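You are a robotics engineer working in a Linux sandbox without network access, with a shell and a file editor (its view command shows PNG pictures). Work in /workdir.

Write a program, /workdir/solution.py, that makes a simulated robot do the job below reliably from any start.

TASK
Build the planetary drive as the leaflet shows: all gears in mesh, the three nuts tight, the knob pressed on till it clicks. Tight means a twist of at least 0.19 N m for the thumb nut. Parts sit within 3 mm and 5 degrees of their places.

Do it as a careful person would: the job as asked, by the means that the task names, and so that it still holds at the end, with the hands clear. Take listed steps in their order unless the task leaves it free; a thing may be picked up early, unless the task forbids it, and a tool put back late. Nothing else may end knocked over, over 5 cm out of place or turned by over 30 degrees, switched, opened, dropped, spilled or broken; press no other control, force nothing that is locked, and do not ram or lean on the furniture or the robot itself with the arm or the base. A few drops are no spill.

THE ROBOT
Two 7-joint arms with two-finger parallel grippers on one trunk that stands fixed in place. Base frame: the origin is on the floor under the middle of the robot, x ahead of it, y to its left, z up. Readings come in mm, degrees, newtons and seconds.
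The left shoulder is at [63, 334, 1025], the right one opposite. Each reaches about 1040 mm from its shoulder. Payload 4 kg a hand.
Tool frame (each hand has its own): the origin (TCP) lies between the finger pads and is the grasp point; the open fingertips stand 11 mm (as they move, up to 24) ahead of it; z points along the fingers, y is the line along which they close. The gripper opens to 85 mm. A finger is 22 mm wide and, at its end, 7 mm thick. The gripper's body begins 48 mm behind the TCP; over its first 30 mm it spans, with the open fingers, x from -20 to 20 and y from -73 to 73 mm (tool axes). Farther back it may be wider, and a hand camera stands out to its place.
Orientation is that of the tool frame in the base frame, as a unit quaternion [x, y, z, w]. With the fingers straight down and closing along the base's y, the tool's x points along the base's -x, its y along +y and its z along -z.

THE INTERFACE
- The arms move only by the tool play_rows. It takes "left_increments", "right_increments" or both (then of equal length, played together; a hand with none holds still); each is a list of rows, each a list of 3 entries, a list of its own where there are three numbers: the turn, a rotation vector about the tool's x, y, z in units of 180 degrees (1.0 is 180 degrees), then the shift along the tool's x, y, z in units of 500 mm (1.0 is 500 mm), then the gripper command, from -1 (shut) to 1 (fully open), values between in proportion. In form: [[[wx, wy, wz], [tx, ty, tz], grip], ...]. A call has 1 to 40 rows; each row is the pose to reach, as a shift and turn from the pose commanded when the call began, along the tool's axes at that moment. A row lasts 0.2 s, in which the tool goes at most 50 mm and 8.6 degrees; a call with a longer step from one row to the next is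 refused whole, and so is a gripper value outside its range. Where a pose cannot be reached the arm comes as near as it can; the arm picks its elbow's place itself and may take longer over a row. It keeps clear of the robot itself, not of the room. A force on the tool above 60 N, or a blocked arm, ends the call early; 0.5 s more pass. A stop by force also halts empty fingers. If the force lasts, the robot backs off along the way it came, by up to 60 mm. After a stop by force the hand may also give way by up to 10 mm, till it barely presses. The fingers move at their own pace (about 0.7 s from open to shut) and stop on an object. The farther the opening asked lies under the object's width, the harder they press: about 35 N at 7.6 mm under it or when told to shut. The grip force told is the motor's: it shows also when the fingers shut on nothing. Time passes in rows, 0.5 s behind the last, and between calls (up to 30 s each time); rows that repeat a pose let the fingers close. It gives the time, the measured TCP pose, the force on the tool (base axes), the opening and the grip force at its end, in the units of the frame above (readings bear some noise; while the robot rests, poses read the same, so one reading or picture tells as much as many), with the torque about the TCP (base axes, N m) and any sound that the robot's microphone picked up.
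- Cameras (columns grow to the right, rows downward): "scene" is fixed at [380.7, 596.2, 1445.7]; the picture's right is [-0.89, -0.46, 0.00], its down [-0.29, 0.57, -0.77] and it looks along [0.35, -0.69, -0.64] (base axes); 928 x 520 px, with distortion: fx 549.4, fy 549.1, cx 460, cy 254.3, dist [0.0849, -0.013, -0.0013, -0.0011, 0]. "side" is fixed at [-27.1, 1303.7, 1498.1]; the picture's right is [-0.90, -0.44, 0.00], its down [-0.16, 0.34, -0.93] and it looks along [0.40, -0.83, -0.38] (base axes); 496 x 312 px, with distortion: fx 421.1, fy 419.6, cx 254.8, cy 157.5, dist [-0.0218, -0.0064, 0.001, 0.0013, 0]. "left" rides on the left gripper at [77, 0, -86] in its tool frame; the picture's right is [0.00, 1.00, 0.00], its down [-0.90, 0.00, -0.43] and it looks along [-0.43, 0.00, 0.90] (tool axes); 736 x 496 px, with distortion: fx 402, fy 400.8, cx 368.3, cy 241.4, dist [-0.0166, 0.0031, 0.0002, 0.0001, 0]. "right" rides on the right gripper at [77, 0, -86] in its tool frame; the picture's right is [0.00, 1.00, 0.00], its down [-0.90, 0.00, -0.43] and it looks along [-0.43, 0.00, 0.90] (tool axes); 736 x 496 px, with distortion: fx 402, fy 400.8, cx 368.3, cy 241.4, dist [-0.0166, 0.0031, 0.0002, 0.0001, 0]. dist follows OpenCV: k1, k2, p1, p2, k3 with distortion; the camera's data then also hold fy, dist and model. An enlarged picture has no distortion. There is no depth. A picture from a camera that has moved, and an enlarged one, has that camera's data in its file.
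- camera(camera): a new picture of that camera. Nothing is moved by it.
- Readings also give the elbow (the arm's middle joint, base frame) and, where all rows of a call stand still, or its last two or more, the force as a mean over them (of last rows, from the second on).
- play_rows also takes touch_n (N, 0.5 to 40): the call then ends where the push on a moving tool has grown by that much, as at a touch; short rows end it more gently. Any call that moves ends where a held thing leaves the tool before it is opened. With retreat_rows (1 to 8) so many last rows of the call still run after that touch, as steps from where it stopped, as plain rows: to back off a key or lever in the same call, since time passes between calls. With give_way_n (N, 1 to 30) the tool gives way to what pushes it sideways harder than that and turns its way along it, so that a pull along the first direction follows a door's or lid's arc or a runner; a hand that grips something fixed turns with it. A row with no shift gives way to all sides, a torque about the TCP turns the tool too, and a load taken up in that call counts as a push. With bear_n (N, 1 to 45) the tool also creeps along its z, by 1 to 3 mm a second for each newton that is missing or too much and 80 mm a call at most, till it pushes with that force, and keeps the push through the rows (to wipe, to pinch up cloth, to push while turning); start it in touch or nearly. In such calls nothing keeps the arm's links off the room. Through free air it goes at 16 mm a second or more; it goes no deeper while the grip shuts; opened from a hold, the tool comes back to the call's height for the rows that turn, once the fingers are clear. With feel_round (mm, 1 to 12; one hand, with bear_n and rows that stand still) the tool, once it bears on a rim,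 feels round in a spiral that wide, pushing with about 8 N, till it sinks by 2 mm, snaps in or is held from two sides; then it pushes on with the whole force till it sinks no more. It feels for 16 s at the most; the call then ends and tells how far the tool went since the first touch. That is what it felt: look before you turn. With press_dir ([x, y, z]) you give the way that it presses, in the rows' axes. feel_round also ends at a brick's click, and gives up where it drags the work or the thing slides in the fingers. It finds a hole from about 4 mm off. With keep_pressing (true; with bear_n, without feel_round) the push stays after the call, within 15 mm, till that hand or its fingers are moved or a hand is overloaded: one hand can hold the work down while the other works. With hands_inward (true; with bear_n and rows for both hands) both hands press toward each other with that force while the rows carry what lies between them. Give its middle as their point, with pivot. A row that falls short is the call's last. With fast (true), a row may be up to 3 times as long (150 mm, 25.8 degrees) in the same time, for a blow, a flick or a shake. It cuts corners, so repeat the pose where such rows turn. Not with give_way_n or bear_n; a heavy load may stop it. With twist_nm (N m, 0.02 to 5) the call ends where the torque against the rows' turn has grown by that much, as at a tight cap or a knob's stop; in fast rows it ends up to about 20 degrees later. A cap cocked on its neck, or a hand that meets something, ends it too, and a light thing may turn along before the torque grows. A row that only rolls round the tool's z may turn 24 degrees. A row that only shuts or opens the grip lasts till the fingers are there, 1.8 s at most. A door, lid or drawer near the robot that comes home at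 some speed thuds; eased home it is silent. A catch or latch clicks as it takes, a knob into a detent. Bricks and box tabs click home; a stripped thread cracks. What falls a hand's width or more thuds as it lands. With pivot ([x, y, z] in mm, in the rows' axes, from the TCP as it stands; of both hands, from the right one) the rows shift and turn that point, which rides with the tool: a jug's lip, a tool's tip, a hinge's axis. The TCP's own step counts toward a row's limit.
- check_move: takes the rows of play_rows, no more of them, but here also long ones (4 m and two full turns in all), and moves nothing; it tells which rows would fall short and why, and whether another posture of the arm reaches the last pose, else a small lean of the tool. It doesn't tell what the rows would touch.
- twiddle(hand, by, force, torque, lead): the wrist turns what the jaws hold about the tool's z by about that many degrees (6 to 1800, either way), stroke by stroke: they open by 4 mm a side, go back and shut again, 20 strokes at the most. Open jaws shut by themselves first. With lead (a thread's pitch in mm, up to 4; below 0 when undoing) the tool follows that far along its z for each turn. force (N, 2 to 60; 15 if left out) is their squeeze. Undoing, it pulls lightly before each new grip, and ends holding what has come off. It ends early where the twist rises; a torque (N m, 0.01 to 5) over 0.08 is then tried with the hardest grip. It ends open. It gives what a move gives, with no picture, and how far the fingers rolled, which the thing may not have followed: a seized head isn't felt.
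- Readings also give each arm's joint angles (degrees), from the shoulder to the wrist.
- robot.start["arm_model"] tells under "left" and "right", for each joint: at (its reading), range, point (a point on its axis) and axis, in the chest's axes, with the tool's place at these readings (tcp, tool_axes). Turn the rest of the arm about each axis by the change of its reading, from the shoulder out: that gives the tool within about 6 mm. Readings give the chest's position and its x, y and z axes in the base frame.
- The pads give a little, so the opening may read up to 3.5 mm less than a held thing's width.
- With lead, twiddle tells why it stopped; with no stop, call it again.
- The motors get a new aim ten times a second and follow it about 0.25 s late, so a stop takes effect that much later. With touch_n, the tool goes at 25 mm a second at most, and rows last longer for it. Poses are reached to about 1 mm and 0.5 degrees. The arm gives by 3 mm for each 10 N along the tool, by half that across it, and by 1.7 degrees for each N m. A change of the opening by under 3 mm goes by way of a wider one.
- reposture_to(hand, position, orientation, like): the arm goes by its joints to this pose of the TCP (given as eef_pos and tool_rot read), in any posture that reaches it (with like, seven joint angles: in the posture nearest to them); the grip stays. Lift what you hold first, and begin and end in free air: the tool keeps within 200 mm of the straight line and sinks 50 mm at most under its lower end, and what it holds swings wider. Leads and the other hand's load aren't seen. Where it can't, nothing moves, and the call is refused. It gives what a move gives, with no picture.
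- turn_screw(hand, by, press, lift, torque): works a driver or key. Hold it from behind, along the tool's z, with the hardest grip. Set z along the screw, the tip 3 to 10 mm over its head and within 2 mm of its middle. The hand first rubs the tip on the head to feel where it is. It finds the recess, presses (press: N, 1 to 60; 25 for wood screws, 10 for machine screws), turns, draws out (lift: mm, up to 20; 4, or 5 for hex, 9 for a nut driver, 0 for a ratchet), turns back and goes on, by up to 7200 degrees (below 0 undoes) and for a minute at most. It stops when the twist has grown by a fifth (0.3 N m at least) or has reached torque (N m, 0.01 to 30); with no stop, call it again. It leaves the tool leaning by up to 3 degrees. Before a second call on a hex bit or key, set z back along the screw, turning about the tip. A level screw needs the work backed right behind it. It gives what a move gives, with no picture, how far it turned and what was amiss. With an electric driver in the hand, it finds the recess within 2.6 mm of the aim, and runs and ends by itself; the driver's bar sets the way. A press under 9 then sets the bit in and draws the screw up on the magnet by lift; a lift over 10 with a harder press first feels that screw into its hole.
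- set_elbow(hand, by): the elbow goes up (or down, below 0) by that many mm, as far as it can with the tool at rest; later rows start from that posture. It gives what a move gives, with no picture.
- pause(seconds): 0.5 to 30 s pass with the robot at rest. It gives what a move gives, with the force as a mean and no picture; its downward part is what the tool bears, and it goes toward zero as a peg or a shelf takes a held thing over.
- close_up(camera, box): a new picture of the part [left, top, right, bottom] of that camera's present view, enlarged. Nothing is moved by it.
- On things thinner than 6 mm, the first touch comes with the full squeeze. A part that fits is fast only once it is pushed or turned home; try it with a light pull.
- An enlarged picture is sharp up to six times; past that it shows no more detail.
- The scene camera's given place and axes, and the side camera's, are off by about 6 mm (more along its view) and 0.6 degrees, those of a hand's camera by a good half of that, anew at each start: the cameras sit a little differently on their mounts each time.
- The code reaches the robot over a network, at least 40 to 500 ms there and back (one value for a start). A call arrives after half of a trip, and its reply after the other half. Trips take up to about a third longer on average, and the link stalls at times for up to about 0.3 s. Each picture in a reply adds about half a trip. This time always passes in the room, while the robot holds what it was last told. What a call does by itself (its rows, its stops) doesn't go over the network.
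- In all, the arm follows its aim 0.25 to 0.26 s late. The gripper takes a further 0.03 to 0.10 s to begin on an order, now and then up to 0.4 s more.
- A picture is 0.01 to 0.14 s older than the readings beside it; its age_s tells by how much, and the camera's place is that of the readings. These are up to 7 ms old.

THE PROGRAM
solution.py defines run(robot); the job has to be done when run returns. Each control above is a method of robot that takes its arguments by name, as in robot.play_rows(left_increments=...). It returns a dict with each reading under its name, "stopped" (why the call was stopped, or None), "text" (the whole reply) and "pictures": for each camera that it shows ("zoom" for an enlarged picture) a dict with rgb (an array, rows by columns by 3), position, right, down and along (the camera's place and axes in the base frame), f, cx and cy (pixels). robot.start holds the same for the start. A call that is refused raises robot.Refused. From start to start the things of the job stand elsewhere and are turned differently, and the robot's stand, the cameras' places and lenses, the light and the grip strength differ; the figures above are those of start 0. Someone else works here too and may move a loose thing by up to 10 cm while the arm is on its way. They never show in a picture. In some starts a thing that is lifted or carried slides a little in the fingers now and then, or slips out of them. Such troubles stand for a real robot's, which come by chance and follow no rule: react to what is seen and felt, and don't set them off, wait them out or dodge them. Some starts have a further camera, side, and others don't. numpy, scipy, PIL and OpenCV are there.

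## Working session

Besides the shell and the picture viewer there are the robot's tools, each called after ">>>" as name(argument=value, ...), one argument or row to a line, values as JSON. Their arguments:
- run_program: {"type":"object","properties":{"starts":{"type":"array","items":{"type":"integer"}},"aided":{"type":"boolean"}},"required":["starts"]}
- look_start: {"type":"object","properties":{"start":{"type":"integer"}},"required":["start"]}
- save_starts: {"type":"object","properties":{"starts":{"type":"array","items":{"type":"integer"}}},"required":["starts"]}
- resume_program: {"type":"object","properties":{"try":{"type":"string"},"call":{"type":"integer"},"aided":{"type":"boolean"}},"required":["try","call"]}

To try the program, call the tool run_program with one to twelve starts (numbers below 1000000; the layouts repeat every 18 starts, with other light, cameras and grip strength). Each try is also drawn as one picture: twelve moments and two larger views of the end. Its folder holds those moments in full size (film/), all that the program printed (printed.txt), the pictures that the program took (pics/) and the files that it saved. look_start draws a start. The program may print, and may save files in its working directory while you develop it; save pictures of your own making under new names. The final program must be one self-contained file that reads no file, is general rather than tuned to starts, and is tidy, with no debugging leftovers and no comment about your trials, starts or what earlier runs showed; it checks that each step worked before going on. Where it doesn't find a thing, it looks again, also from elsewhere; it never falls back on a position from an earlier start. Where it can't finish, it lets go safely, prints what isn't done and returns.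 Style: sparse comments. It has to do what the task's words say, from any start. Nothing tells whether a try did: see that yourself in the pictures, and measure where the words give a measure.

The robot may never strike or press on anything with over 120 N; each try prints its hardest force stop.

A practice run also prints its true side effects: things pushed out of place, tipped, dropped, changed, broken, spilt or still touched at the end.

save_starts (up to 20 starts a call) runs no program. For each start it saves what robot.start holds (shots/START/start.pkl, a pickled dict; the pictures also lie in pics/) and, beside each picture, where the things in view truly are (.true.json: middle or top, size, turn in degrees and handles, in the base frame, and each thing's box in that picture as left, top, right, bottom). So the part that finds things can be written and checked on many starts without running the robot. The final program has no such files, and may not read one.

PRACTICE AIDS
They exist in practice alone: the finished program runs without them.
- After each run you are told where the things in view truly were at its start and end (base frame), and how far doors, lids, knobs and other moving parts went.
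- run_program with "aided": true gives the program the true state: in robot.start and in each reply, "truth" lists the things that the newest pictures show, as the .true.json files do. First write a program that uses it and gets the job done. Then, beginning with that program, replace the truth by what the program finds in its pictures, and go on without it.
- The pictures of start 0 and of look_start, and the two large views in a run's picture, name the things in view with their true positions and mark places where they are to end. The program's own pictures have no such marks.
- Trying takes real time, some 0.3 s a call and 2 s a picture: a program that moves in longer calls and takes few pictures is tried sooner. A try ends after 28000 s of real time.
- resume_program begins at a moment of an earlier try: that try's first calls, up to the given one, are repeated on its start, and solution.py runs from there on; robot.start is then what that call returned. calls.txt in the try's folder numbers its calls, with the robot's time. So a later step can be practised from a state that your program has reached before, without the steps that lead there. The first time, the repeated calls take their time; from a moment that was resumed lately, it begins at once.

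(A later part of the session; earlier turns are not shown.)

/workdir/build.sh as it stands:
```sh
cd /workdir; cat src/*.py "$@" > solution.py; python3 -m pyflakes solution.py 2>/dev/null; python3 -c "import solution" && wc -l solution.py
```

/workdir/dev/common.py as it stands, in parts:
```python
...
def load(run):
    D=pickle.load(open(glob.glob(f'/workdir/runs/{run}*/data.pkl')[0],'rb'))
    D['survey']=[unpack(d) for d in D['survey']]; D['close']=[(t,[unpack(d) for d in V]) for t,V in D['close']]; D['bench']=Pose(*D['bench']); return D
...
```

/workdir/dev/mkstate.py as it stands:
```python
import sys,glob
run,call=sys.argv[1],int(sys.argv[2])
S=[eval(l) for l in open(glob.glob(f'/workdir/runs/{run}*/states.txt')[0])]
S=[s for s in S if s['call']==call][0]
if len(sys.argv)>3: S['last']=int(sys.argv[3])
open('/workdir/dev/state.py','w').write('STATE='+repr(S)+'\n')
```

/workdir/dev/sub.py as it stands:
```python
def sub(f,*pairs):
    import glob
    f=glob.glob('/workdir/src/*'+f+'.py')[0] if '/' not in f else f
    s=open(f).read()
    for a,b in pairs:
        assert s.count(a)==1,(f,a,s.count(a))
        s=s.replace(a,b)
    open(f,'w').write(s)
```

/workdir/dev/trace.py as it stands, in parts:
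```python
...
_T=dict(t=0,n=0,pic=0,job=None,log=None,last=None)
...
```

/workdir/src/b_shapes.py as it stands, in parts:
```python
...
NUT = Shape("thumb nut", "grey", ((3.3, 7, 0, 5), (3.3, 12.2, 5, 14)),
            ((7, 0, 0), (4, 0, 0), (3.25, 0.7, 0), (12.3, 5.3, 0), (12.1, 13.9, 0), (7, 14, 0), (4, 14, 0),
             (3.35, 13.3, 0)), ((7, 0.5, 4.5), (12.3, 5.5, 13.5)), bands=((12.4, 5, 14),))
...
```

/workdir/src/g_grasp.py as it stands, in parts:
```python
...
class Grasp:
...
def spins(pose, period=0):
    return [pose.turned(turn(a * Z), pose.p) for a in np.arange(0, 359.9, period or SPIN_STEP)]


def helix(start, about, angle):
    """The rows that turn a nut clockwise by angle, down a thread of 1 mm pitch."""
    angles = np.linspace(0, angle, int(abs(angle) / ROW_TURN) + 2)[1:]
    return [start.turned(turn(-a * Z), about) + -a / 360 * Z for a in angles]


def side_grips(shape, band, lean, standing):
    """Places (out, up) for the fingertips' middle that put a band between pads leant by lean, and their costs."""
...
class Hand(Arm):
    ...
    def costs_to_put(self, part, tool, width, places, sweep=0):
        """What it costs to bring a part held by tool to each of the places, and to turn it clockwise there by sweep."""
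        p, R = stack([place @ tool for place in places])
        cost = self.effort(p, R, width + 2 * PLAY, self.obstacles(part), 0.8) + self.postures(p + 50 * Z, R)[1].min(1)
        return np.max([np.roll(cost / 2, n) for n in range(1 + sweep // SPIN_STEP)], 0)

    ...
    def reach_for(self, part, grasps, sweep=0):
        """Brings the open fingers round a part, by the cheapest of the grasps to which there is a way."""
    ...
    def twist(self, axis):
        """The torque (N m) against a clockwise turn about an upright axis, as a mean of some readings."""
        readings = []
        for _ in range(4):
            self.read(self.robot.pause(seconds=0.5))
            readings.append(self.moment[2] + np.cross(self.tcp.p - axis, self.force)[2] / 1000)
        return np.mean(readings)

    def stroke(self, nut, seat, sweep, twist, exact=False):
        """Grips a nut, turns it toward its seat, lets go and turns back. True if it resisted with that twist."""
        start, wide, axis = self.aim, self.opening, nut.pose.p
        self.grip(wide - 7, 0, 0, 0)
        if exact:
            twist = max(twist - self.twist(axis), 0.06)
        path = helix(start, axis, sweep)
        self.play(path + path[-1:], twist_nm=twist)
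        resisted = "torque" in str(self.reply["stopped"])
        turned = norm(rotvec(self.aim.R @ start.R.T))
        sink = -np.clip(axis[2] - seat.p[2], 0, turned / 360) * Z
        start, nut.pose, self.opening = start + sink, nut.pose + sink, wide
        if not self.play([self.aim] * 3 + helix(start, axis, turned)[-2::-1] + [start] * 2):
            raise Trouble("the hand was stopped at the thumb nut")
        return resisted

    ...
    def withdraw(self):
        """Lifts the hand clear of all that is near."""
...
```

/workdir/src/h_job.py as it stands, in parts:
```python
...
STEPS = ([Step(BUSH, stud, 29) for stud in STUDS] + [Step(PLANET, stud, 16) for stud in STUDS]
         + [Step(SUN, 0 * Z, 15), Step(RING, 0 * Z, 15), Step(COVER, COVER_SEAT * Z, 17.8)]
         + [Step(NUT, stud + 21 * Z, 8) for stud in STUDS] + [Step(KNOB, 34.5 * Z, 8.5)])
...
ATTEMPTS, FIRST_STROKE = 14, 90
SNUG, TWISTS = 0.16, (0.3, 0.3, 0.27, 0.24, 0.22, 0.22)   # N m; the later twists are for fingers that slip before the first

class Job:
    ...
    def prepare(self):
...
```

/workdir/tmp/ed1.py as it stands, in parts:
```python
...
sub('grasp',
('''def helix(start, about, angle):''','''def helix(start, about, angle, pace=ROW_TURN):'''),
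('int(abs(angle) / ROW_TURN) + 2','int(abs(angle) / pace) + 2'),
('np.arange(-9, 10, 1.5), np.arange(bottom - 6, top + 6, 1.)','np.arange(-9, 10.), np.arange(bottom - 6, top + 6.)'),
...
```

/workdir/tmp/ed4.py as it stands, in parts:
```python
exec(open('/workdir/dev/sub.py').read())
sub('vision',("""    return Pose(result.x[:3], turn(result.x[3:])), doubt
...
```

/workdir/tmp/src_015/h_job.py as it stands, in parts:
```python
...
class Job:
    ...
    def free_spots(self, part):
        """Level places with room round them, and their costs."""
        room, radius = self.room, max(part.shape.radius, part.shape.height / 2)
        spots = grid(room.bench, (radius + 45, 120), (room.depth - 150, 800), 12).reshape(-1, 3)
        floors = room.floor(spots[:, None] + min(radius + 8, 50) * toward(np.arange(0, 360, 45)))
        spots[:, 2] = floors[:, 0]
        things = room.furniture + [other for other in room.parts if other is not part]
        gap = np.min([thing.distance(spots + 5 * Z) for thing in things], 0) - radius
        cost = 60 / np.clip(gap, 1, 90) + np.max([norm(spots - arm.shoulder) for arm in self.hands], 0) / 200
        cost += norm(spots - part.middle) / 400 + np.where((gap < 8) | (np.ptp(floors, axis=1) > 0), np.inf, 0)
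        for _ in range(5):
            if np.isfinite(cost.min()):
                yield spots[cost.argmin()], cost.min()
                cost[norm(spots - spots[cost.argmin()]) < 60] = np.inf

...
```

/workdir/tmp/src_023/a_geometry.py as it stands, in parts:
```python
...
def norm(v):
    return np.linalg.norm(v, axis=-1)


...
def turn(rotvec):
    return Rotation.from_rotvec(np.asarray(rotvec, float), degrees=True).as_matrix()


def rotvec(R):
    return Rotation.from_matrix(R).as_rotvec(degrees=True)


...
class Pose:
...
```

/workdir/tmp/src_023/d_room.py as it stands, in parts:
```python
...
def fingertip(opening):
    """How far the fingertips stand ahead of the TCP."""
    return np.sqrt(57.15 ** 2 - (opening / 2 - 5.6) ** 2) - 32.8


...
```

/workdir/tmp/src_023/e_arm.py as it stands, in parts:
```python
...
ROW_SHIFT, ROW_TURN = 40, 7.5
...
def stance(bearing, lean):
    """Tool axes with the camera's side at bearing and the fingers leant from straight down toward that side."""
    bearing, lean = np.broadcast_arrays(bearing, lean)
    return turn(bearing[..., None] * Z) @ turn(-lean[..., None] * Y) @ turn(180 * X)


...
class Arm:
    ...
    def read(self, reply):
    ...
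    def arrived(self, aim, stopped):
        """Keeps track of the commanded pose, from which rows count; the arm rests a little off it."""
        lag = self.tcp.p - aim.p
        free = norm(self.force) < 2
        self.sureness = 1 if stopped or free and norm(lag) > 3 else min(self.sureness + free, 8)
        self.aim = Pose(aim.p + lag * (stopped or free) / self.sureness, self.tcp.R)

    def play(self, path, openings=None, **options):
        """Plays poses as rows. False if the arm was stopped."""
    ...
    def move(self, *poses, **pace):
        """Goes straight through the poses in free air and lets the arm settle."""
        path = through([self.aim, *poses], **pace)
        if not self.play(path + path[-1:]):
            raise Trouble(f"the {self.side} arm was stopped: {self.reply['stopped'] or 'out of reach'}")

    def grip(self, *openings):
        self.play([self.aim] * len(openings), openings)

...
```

```bash
cd /workdir && grep -E 'STEP (9|10|11)' runs/023_start28/trace.txt; C=$(grep -E 'STEP 10' runs/023_start28/trace.txt | head -1 | sed 's/.* c\([0-9]*\) .*/\1/'); echo $C; python3 dev/mkstate.py 023_start28 $C
cat > dev/exp.py <<'E'

def _take(j,nut,lean,dout=0,dup=0,sweep=45):
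    arm=j.hand; width=2*NUT.radius
    out, up, cost = side_grips(NUT, NUT.bands[0], lean, True)
    R, best = stance(0, lean), (cost + abs(out - lean / 6) / 20).argmin()
    tool = Pose((out[best]+dout) * X + (up[best]+dup) * Z - fingertip(width) * R[:, 2], R)
    costs = arm.costs_to_put(nut, tool, width + 2, spins(nut.pose), sweep)
    arm.reach_for(nut,[Grasp(s @ tool, width, width + 9, c) for s, c in zip(spins(Pose(np.zeros(3))), costs)], sweep)
    return out[best]+dout,up[best]+dup
def _try(j,nut,tw,sweep=30,pace=7.5,**k):
    arm=j.hand; start,wide,axis=arm.aim,arm.opening,nut.pose.p
    arm.grip(wide-7,0,0,0); m0=arm.moment[2]
    path=[start.turned(turn(-a*Z),axis) for a in np.linspace(0,sweep,int(sweep/pace)+1)[1:]]
    arm.play(path,twist_nm=tw,**k); st=arm.reply['stopped']; m=arm.moment[2]; w=arm.width
    if st and not _T.get('told'): print(arm.reply['text'][:500]); _T['told']=1
    turned = norm(rotvec(arm.aim.R @ start.R.T)); arm.opening=wide
    arm.play([arm.aim]*3+helix(start,axis,turned)[-2::-1]+[start]*2)
    return bool(st),f"{'+' if st else '-'}{tw*100:.0f}({m0*100:.0f},{m*100:.0f})"
def _stair(j,nut,**k):
    tw,step,o=.24,.04,[]
    for i in range(6):
        ok,s=_try(j,nut,tw,**k); o.append(s); tw+=step if ok else -step; step=max(step*.7,.015)
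    return ' '.join(o)
def _build(j):
    j.prepare(); nut=j.seated[STEPS[9]]; arm=j.hand
    for lean,do,du in ((0,0,0),(0,0,8),(0,7,0),(16,0,0),(32,0,0),(32,3,0),(48,0,0)):
        try:
            g=_take(j,nut,lean,do,du); print(lean,g[0],g[1],_stair(j,nut))
            if (lean,do,du)in((0,0,0),(32,0,0)):
                print(' slow',_stair(j,nut,sweep=12,pace=1)); print(' fast',_stair(j,nut,sweep=44,pace=22,fast=True))
            if (lean,do,du)==(0,0,0):
                for tq in (.22,.3,.45):
                    a=arm.aim; r=j.robot.twiddle(hand=arm.side,by=40,force=60,torque=tq,lead=1); arm.read(r); arm.arrived(a,True)
                    print(' twiddle',tq,r['stopped'],'|',r['text'][:260].replace('\n',' ')); arm.move(a)
        except Trouble as e: print(lean,do,du,e)
        arm.withdraw()
Job.build=_build
E
sh build.sh dev/state.py dev/trace.py dev/exp.py
```

```text
610 c354 STEP 9 thumb nut
914 c466 STEP 10 thumb nut
1249 c589 STEP 11 thumb nut
1547 c701 STEP 11 thumb nut
1556 c706 STEP 11 thumb nut
1562 c710 STEP 11 thumb nut
1567 c714 STEP 11 thumb nut
466
2132 solution.py
```

>>> resume_program(
  try="023_start28",
  call=466,
)

```text
start 28: the program ran to its end; ended at 1418 s after 245 calls; force stops 0; side effects: none; picture: runs/028_start28/film.png
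truly, at the start (base frame, mm): drive base middle [595.0, 440.0, 783.0], turned -45.0 degrees; brass bush middle [706.0, 151.0, 756.0], turned 12.0 degrees; planet gear middle [351.0, 641.0, 755.0], turned 41.0 degrees; brass bush middle [526.0, 273.0, 748.0], turned -94.0 degrees; planet gear middle [528.0, 794.0, 747.0], turned 22.0 degrees; brass bush middle [728.0, 309.0, 756.0], turned -14.0 degrees; planet gear middle [480.0, 332.0, 747.0], turned 128.0 degrees; sun gear middle [760.0, 352.0, 770.0], turned -46.0 degrees; ring gear middle [447.0, 556.0, 755.0], turned -48.0 degrees; gear cover middle [870.0, 233.0, 756.0], turned 180.0 degrees; thumb nut middle [768.0, 73.0, 750.0], turned 8.0 degrees; thumb nut middle [662.0, 283.0, 755.0], turned 122.0 degrees; thumb nut middle [674.0, 222.0, 755.0], turned 14.0 degrees; hand knob middle [557.0, 313.0, 750.0], turned -166.0 degrees; ring gear board middle [395.0, 572.0, 744.0], turned -48.0 degrees; new pinion middle [224.0, 733.0, 754.0], turned -45.0 degrees
truly, at the end (base frame, mm): drive base middle [595.0, 440.0, 783.0], turned -45.0 degrees; brass bush middle [557.0, 450.0, 806.0], turned 18.0 degrees; planet gear middle [606.0, 401.0, 805.0], turned 45.0 degrees; brass bush middle [606.0, 401.0, 806.0], turned 35.0 degrees; planet gear middle [624.0, 469.0, 805.0], turned 22.0 degrees; brass bush middle [624.0, 469.0, 806.0], turned 3.0 degrees; planet gear middle [557.0, 450.0, 805.0], turned 141.0 degrees; sun gear middle [595.0, 439.0, 820.0], turned -45.0 degrees; ring gear middle [595.0, 440.0, 805.0], turned -10.0 degrees; gear cover middle [595.0, 439.0, 823.0], turned -165.0 degrees; thumb nut middle [768.0, 73.0, 750.0], turned 8.0 degrees; thumb nut middle [662.0, 283.0, 755.0], turned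 122.0 degrees; thumb nut middle [624.0, 469.0, 826.0], turned 24.0 degrees; hand knob middle [557.0, 313.0, 750.0], turned -166.0 degrees; knurled nut middle [61.0, 839.0, 830.0], turned -45.0 degrees; new pinion middle [224.0, 733.0, 754.0], turned -45.0 degrees
truly, parts that move: door turns from 0 (shut) to 100 (open) degrees: 0 at the start, 0 to 0 on the way, 0 at the end
t: 933.5
left_eef_pos: [623.8, 468.5, 844.7]
left_tool_rot: [0.991, 0.135, 0.0, 0.001]
left_wrist_force: [0.6, -0.5, -0.6]
left_moment: [-0.03, 0.04, 0.0]
left_gripper_width: 24.2
left_finger_force: 19.0
left_joint angles: [-26.9, 50.1, -26.0, 72.2, 22.2, 62.5, -16.6]
left_elbow: [346.4, 480.9, 1297.2]
right_eef_pos: [407.2, -127.9, 1020.2]
right_tool_rot: [0.259, 0.966, 0.002, 0.001]
right_wrist_force: [-0.6, -0.3, -0.6]
right_moment: [0.0, 0.01, 0.0]
right_gripper_width: 85.3
right_finger_forc
0 0.0 3.0 -24(4,17) +20(1,0) -23(4,23) +21(-3,-6) -22(8,19) +21(-1,-3)
 slow -24(1,10) -20(3,14) +17(4,-4) +19(-5,-1) +21(14,-11) +22(3,-2)
 fast -24(-1,13) +20(-7,3) -23(-2,10) +21(-1,6) +22(4,-1) -24(2,14)
 twiddle 0.22 None | t: 1046.5 left_eef_pos: [623.7, 468.5, 847.8] left_tool_rot: [1.0, 0.031, 0.001, 0.001] left_wrist_force: [-0.3, 0.0, 0.2] left_mean force: [-0.01, -0.21, -0.75] left_moment: [-0.04, 0.0, 0.0] left_gripper_width: 37.2 left_finger_force: 0.0 left_joint angles: 
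 twiddle 0.3 None | t: 1055.0 left_eef_pos: [623.8, 468.4, 847.7] left_tool_rot: [1.0, 0.031, 0.002, 0.0] left_wrist_force: [-0.4, 0.6, -0.1] left_mean force: [-0.15, -0.19, -0.18] left_moment: [-0.03, -0.01, 0.01] left_gripper_width: 37.3 left_finger_force: 0.0 left_joint angles
 twiddle 0.45 None | t: 1063.6 left_eef_pos: [624.1, 468.7, 847.7] left_tool_rot: [0.999, 0.031, 0.003, 0.007] left_wrist_force: [0.1, 0.7, -0.2] left_mean force: [-0.14, 0.17, -0.08] left_moment: [-0.04, -0.03, -0.02] left_gripper_width: 37.4 left_finger_force: 0.1 left_joint ang
0 0.0 11.0 +24(0,-1) -28(-2,-2) +25(3,-1) -27(0,12) +26(0,1) -27(1,11)
0 7.0 3.0 -24(0,10) +20(6,-2) +23(1,2) +25(1,1) +26(-7,-3) -28(2,8)
16 3.0 6.0 +24(-12,0) -28(-1,2) -25(-7,-4) -23(-4,-2) +22(1,1) +23(-4,0)
32 7.0 9.0 -24(3,-10) -20(-12,1) -17(-12,5) -15(-5,-6) -14(-3,-1) +12(-2,11)
 slow -24(-6,19) +20(-6,-8) +23(-13,-7) +25(0,9) +26(1,1) -28(-4,11)
 fast -24(-4,11) -20(1,12) -17(-4,16) -15(-11,13) -14(-4,3) +12(-8,-2)
32 10.0 9.0 -24(-3,9) -20(-1,0) -17(-3,0) -15(-3,-4) -14(-3,-3) -12(-1,0)
48 7.0 11.0 -24(-4,-5) -20(-7,-8) -17(-7,-3) -15(-10,-5) -14(1,-6) -12(-3,-5)
Not done: thumb nut, thumb nut, hand knob.
```

```bash
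cd /workdir && python3 - <<'E'
s=open('dev/exp.py').read()
s=s[:s.index('def _build')].replace("    if st and not _T.get('told'): print(arm.reply['text'][:500]); _T['told']=1\n","    if st and not _T.get('told'): print(st); _T['told']=1\n")+'''
def _yaw(j,nut):
    T=j.robot.camera(camera=j.hand.side).get('truth')
    T=[t for t in (T if isinstance(T,list) else sum(T.values(),[])) if 'thumb nut' in str(t.get('name'))]
    t=min(T,key=lambda t:norm(np.array(t['middle'])-nut.middle)); return [v for k,v in t.items() if 'turn' in k]
def _build(j):
    j.prepare(); nut=j.seated[STEPS[9]]; arm=j.hand
    for lean,do,du in ((48,0,0),(32,0,0),(32,3,0),(32,-3,0),(16,0,0),(0,0,0),(0,0,4),(0,0,7)):
        try:
            g=_take(j,nut,lean,do,du); print(lean,g[0],g[1],_yaw(j,nut))
            for sw,p in ((20,2.5),(10,1),(6,.5)):
                print(' ',p,_stair(j,nut,sweep=sw,pace=p),_yaw(j,nut))
        except Trouble as e: print(lean,do,du,e)
        arm.withdraw()
Job.build=_build
'''
open('dev/exp.py','w').write(s)
E
python3 -c "
import json;print(str(json.load(open('/workdir/shots/0/pics/000_left.true.json')))[:500])"; sh build.sh dev/state.py dev/trace.py dev/exp.py
```

```text
{'time_s': 0.0, 'things': [{'name': 'drive base', 'centre': [721.0, -102.0, 783.0], 'size': [158.0, 158.0, 87.0], 'yaw': -83.0, 'tilt': 0, 'foot_top_z': [740.0, 827.0], 'box': [189, 370, 329, 499]}, {'name': 'brass bush', 'centre': [656.0, -514.0, 746.0], 'size': [14.0, 14.0, 16.0], 'yaw': -176.0, 'tilt': 90, 'foot_top_z': [737.0, 756.0]}, {'name': 'planet gear', 'centre': [600.0, 239.0, 755.0], 'size': [50.0, 50.0, 15.0], 'yaw': 155.0, 'tilt': 0, 'foot_top_z': [748.0, 763.0], 'box': [567, 329, 
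2133 solution.py
```

```bash
cd /workdir && python3 - <<'E'
s=open('dev/exp.py').read()
a=s.index('def _yaw'); b=s.index('def _build')
s=s[:a]+'''def _yaw(j,nut):
    try:
        T=j.robot.camera(camera=j.hand.side).get('truth')
        if isinstance(T,dict): T=T['things']
        return min((t for t in T if t['name']=='thumb nut'),key=lambda t:norm(np.array(t['centre'])-nut.middle))['yaw']
    except Exception as e: return repr(e)[:30]
'''+s[b:]
open('dev/exp.py','w').write(s)
E
sh build.sh dev/state.py dev/trace.py dev/exp.py
```

```text
2135 solution.py
```

>>> resume_program(
  try="023_start28",
  call=466,
  aided=true,
)

```text
start 28: the program ran to its end; ended at 1995 s after 510 calls; force stops 0; side effects: none; picture: runs/029_start28/film.png
truly, at the start (base frame, mm): drive base middle [595.0, 440.0, 783.0], turned -45.0 degrees; brass bush middle [706.0, 151.0, 756.0], turned 12.0 degrees; planet gear middle [351.0, 641.0, 755.0], turned 41.0 degrees; brass bush middle [526.0, 273.0, 748.0], turned -94.0 degrees; planet gear middle [528.0, 794.0, 747.0], turned 22.0 degrees; brass bush middle [728.0, 309.0, 756.0], turned -14.0 degrees; planet gear middle [480.0, 332.0, 747.0], turned 128.0 degrees; sun gear middle [760.0, 352.0, 770.0], turned -46.0 degrees; ring gear middle [447.0, 556.0, 755.0], turned -48.0 degrees; gear cover middle [870.0, 233.0, 756.0], turned 180.0 degrees; thumb nut middle [768.0, 73.0, 750.0], turned 8.0 degrees; thumb nut middle [662.0, 283.0, 755.0], turned 122.0 degrees; thumb nut middle [674.0, 222.0, 755.0], turned 14.0 degrees; hand knob middle [557.0, 313.0, 750.0], turned -166.0 degrees; ring gear board middle [395.0, 572.0, 744.0], turned -48.0 degrees; new pinion middle [224.0, 733.0,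 754.0], turned -45.0 degrees
truly, at the end (base frame, mm): drive base middle [595.0, 440.0, 783.0], turned -45.0 degrees; planet gear middle [606.0, 401.0, 805.0], turned 45.0 degrees; brass bush middle [605.0, 401.0, 806.0], turned 35.0 degrees; planet gear middle [624.0, 469.0, 805.0], turned 22.0 degrees; brass bush middle [624.0, 468.0, 806.0], turned 3.0 degrees; planet gear middle [557.0, 450.0, 805.0], turned 140.0 degrees; sun gear middle [595.0, 439.0, 820.0], turned -45.0 degrees; ring gear middle [595.0, 440.0, 805.0], turned -10.0 degrees; gear cover middle [595.0, 439.0, 823.0], turned -166.0 degrees; thumb nut middle [768.0, 73.0, 750.0], turned 8.0 degrees; thumb nut middle [662.0, 283.0, 755.0], turned 122.0 degrees; thumb nut middle [624.0, 468.0, 826.0], turned 15.0 degrees; hand knob middle [557.0, 313.0, 750.0], turned -166.0 degrees; knurled nut middle [61.0, 839.0, 830.0], turned -45.0 degrees; new pinion middle [224.0, 733.0, 754.0], turned -45.0 degrees; rack jaw middle [92.0, 855.0, 817.0], turned 135.0 degrees
truly, parts that move: door turns from 0 (shut) to 100 (open) degrees: 0 at the start, 0 to 0 on the way, 0 at the end
48 7.0 11.0 35.0
stopped in row 3 (left hand): the torque grew by the amount asked; the commanded pose is now the measured one
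  2.5 -24(5,-4) -20(-7,-7) -17(-2,-1) -15(-3,-5) +14(-6,-3) -15(9,-3) 34.0
  1 -24(6,9) -20(4,8) +17(4,-1) -19(0,2) +18(-5,11) -19(0,9) 31.0
  0.5 -24(-2,12) -20(-5,17) -17(-4,9) +15(3,2) +17(2,2) -18(-1,11) 29.0
32 7.0 9.0 29.0
  2.5 -24(6,4) -20(8,6) +17(-10,1) +19(8,4) -21(6,1) +19(2,3) 27.0
  1 -24(-12,14) +20(-12,-11) +23(1,-4) +25(3,-4) +26(-6,-1) -28(-14,10) 25.0
  0.5 +24(-9,-10) +28(-15,-7) -31(7,20) -29(-11,19) +27(-9,-11) -29(0,18) 24.0
32 10.0 9.0 24.0
  2.5 -24(-9,17) -20(-5,13) +17(-12,-12) +19(6,-9) -21(3,13) +19(-8,-3) 23.0
  1 +24(-11,7) -28(-5,21) -25(2,23) +23(5,-8) -25(-5,15) +23(-3,1) 21.0
  0.5 -24(-1,8) -20(-2,10) -17(2,7) +15(0,-1) -17(-4,11) +15(-6,0) 22.0
32 4.0 9.0 22.0
  2.5 -24(-4,19) +20(-6,0) +23(0,2) -25(-9,20) -23(-5,15) +22(5,9) 20.0
  1 -24(-2,14) -20(5,19) +17(-5,-9) +19(8,0) +21(1,0) -22(6,25) 20.0
  0.5 -24(3,13) -20(0,7) -17(-4,12) -15(2,15) -14(2,13) -12(-2,14) 20.0
16 3.0 6.0 20.0
  2.5 +24(1,-1) -28(5,14) +25(-4,2) -27(-2,15) -26(2,6) +24(-3,1) 19.0
  1 -24(-2,15) -20(5,9) -17(-6,13) -15(-1,16) +14(6,-5) -15(-2,11) 19.0
  0.5 -24(0,-2) -20(-2,-4) -17(2,4) -15(-10,-3) -14(2,0) +12(-4,-2) 19.0
0 0.0 3.0 19.0
  2.5 +24(-2,-9) -28(6,15) +25(2,-6) -27(5,19) +26(-6,1) -27(3,16) 18.0
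  1 -24(-1,15) -20(-2,15) +17(9,-7) -19(4,12) -18(0,15) +16(3,-7) 18.0
  0.5 -24(1,-2) -20(0,-5) -17(-4,2) -15(6,1) -14(1,1) -12(-1,2) 18.0
0 0.0 7.0 18.0
  2.5 +24(-5,-4) -28(-9,15) -25(1,22) +23(1,2) +25(-4,-2) +26(6,2) 18.0
  1 -24(2,5) -20(0,6) -17(4,8) -15(-1,8) -14(0,4) -12(-3,8) 18.0
  0.5 -24(-4,-2) -20(1,2) -17(-7,0) -15(-3,-1) -14(4,1) -12(-4,-1) 18.0
0 0.0 10.0 18.0
  2.5 -24(0,1) -20(3,4) +17(8,8) +19(10,-2) +21(-4,0) -22(2,5) 17.0
  1 +24(5,2) -28(0,10) -25(9,13) -23(-3,15) +22(5,5) -23(5,9) 16.0
  0.5 -24(4,18) +20(5,0) -23(9,20) +21(5,3) -22(1,21) +21(0,8) 15.0
Not done: thumb nut, thumb nut, hand knob.
```

```bash
cd /workdir && grep twist_nm runs/029_start28/trace.txt | sed -n '73,90p' | sed "s/{'twist_nm': //" | cut -c8-150
```

```text
29      0.24} STOP [621.8 466.8 849. ] [ 1.8 -0.2  0.2] 24.5 [-0.07, -0.07, -0.01] 19.4 32
32      0.27999999999999997}  [620.8 466.8 848.3] [ 3.2 -3.2  0.2] 24.9 [0.02, -0.04, 0.14] 20.5 26
35      0.252} STOP [621.1 466.5 848.9] [ 1.7 -0.9  0.9] 24.6 [-0.03, -0.04, 0.02] 19.4 31
38      0.2716}  [620.8 466.9 848.7] [ 1.9 -2.8 -0.3] 24.8 [-0.15, -0.08, 0.15] 19.1 26
41      0.2566}  [621.1 466.8 848.6] [ 1.5 -2.3  0.4] 24.9 [-0.11, -0.08, 0.06] 19.5 26
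44      0.24159999999999998} STOP [621.5 466.7 848.7] [-0.1 -0.3  0.4] 24.5 [-0.08, -0.05, 0.01] 20.2 32
48      0.24}  [621.2 466.3 848.7] [ 2.7 -1.6  0. ] 24.1 [-0.05, -0.12, 0.15] 19.6 35
51      0.19999999999999998}  [621.4 466.3 848.5] [4.1 0.1 0.2] 24.1 [-0.11, -0.14, 0.09] 19.5 35
54      0.172}  [621.1 466.2 848.7] [ 3.2 -2.2  0.2] 24.0 [-0.12, -0.13, 0.13] 19.4 35
57      0.15239999999999998}  [621.3 466.1 848.6] [ 2.1 -0.9  1.4] 24.0 [-0.15, -0.12, 0.16] 19.7 34
60      0.13739999999999997} STOP [621.5 466.1 847.9] [ 1.2 -0.7 -0.4] 24.3 [0.0, -0.06, -0.05] 19.7 35
63      0.15239999999999998}  [621.8 466.4 849. ] [ 1.7 -2.9 -0.3] 23.6 [-0.06, 0.0, 0.11] 19.7 35
67      0.24}  [621.7 465.9 848.7] [ 1.1 -2.3  0.1] 24.6 [-0.1, -0.06, -0.02] 19.4 38
70      0.19999999999999998}  [621.7 465.9 848.9] [ 4.  -1.   0.2] 24.5 [0.02, -0.01, -0.04] 20.2 38
73      0.172}  [621.9 465.9 848.4] [ 2.7 -2.9 -0.2] 24.4 [-0.06, -0.18, 0.04] 19.2 38
76      0.15239999999999998}  [621.7 465.5 848.6] [ 4.5 -0.9  0.5] 24.4 [0.0, -0.07, -0.03] 19.6 38
79      0.13739999999999997}  [622.  465.9 849.3] [-0.9 -1.9  1.9] 24.6 [-0.1, -0.13, 0.0] 20.1 38
82      0.12239999999999997} STOP [622.1 465.6 849.3] [ 1.9 -1.3  0.4] 24.7 [0.03, -0.04, -0.02] 19.9 43
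```

```bash
cd /workdir && python3 - <<'E'
s=open('dev/exp.py').read()
s=s.replace("((48,0,0),(32,0,0),(32,3,0),(32,-3,0),(16,0,0),(0,0,0),(0,0,4),(0,0,7))","((48,0,0),(48,3,0),(40,0,0),(32,0,0),(32,-3,0),(24,0,0),(0,0,0))").replace("((20,2.5),(10,1),(6,.5))","((45,2.25),(44,1.1))").replace("range(6)","range(5)")
open('dev/exp.py','w').write(s)
E
sh build.sh dev/state.py dev/trace.py dev/exp.py
```

```text
2135 solution.py
```

>>> resume_program(
  try="023_start28",
  call=466,
  aided=true,
)

```text
start 28: the program ran to its end; ended at 1699 s after 272 calls; force stops 0; side effects: none; picture: runs/030_start28/film.png
truly, at the start (base frame, mm): drive base middle [595.0, 440.0, 783.0], turned -45.0 degrees; brass bush middle [706.0, 151.0, 756.0], turned 12.0 degrees; planet gear middle [351.0, 641.0, 755.0], turned 41.0 degrees; brass bush middle [526.0, 273.0, 748.0], turned -94.0 degrees; planet gear middle [528.0, 794.0, 747.0], turned 22.0 degrees; brass bush middle [728.0, 309.0, 756.0], turned -14.0 degrees; planet gear middle [480.0, 332.0, 747.0], turned 128.0 degrees; sun gear middle [760.0, 352.0, 770.0], turned -46.0 degrees; ring gear middle [447.0, 556.0, 755.0], turned -48.0 degrees; gear cover middle [870.0, 233.0, 756.0], turned 180.0 degrees; thumb nut middle [768.0, 73.0, 750.0], turned 8.0 degrees; thumb nut middle [662.0, 283.0, 755.0], turned 122.0 degrees; thumb nut middle [674.0, 222.0, 755.0], turned 14.0 degrees; hand knob middle [557.0, 313.0, 750.0], turned -166.0 degrees; ring gear board middle [395.0, 572.0, 744.0], turned -48.0 degrees; new pinion middle [224.0, 733.0, 754.0], turned -45.0 degrees
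truly, at the end (base frame, mm): drive base middle [595.0, 440.0, 783.0], turned -45.0 degrees; planet gear middle [606.0, 401.0, 805.0], turned 45.0 degrees; brass bush middle [605.0, 401.0, 806.0], turned 35.0 degrees; planet gear middle [624.0, 468.0, 805.0], turned 22.0 degrees; brass bush middle [624.0, 468.0, 806.0], turned 3.0 degrees; planet gear middle [556.0, 450.0, 805.0], turned 140.0 degrees; sun gear middle [595.0, 439.0, 820.0], turned -45.0 degrees; ring gear middle [595.0, 440.0, 805.0], turned -11.0 degrees; gear cover middle [595.0, 439.0, 823.0], turned -166.0 degrees; thumb nut middle [768.0, 73.0, 750.0], turned 8.0 degrees; thumb nut middle [662.0, 283.0, 755.0], turned 122.0 degrees; thumb nut middle [624.0, 468.0, 826.0], turned 11.0 degrees; hand knob middle [557.0, 313.0, 750.0], turned -166.0 degrees; knurled nut middle [61.0, 839.0, 830.0], turned -45.0 degrees; new pinion middle [224.0, 733.0, 754.0], turned -45.0 degrees; rack jaw middle [92.0, 855.0, 817.0], turned 135.0 degrees
truly, parts that move: door turns from 0 (shut) to 100 (open) degrees: 0 at the start, 0 to 0 on the way, 0 at the end
48 7.0 11.0 35.0
stopped in row 15 (left hand): the torque grew by the amount asked; the commanded pose is now the measured one
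  2.25 -24(10,2) -20(4,-3) +17(-4,8) -19(-5,11) +18(-9,4) 32.0
  1.1 -24(-3,13) +20(16,-10) +23(7,4) +25(2,-12) -26(8,11) 28.0
48 10.0 11.0 28.0
  2.25 -24(-14,13) +20(1,-4) +23(-5,4) -25(-13,1) -23(-10,3) 25.0
  1.1 -24(-12,14) +20(-7,-15) -23(1,11) +21(-12,-14) +22(-7,-8) 22.0
40 7.0 10.0 22.0
  2.25 -24(-12,22) +20(4,6) -23(-6,11) +21(7,4) +22(8,4) 21.0
  1.1 +24(-13,-10) -28(5,24) +25(-14,-4) +27(6,8) -29(4,19) 18.0
32 7.0 9.0 18.0
  2.25 +24(6,1) -28(9,17) -25(-9,20) -23(3,22) +22(-10,4) 17.0
  1.1 -24(-7,25) +20(-6,-11) +23(-1,1) +25(8,-7) +26(8,2) 16.0
32 4.0 9.0 16.0
  2.25 -24(5,19) -20(11,5) +17(9,-1) +19(-2,-1) +21(1,7) 16.0
  1.1 +24(2,-4) -28(1,11) +25(3,5) +27(-2,2) +29(-9,-10) 15.0
24 6.0 8.0 15.0
  2.25 +24(-2,-1) -28(2,4) -25(-7,5) -23(4,16) +22(-7,-10) 14.0
  1.1 +24(2,4) -28(0,4) -25(3,5) -23(-4,-6) +22(4,-1) 13.0
0 0.0 3.0 13.0
  2.25 +24(5,-3) +28(-2,1) -31(-2,8) -29(5,11) +27(4,0) 12.0
  1.1 +24(3,1) -28(0,5) +25(2,7) +27(0,3) -29(7,9) 11.0
Not done: thumb nut, thumb nut, hand knob.
```

```bash
cd /workdir && python3 - <<'E'
exec(open('/workdir/dev/sub.py').read())
sub('grasp',("def helix(start, about, angle):","def helix(start, about, angle, pace=ROW_TURN):"),("int(abs(angle) / ROW_TURN) + 2","int(abs(angle) / pace) + 2"),
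("""True if it resisted with that twist.\"\"\"
""","""True if it resisted with that twist.

        The twist peaks briefly at each facet of the rim, so an exact stroke is slow.\"\"\"
"""),
("        path = helix(start, axis, sweep)\n","        path = helix(start, axis, sweep, 1.2 if exact else ROW_TURN)\n"))
sub('job',("(0.3, 0.3, 0.27, 0.24, 0.22, 0.22)","(0.3, 0.26, 0.23, 0.21, 0.21)"))
E
sh build.sh dev/trace.py
```

```text
2096 solution.py
```

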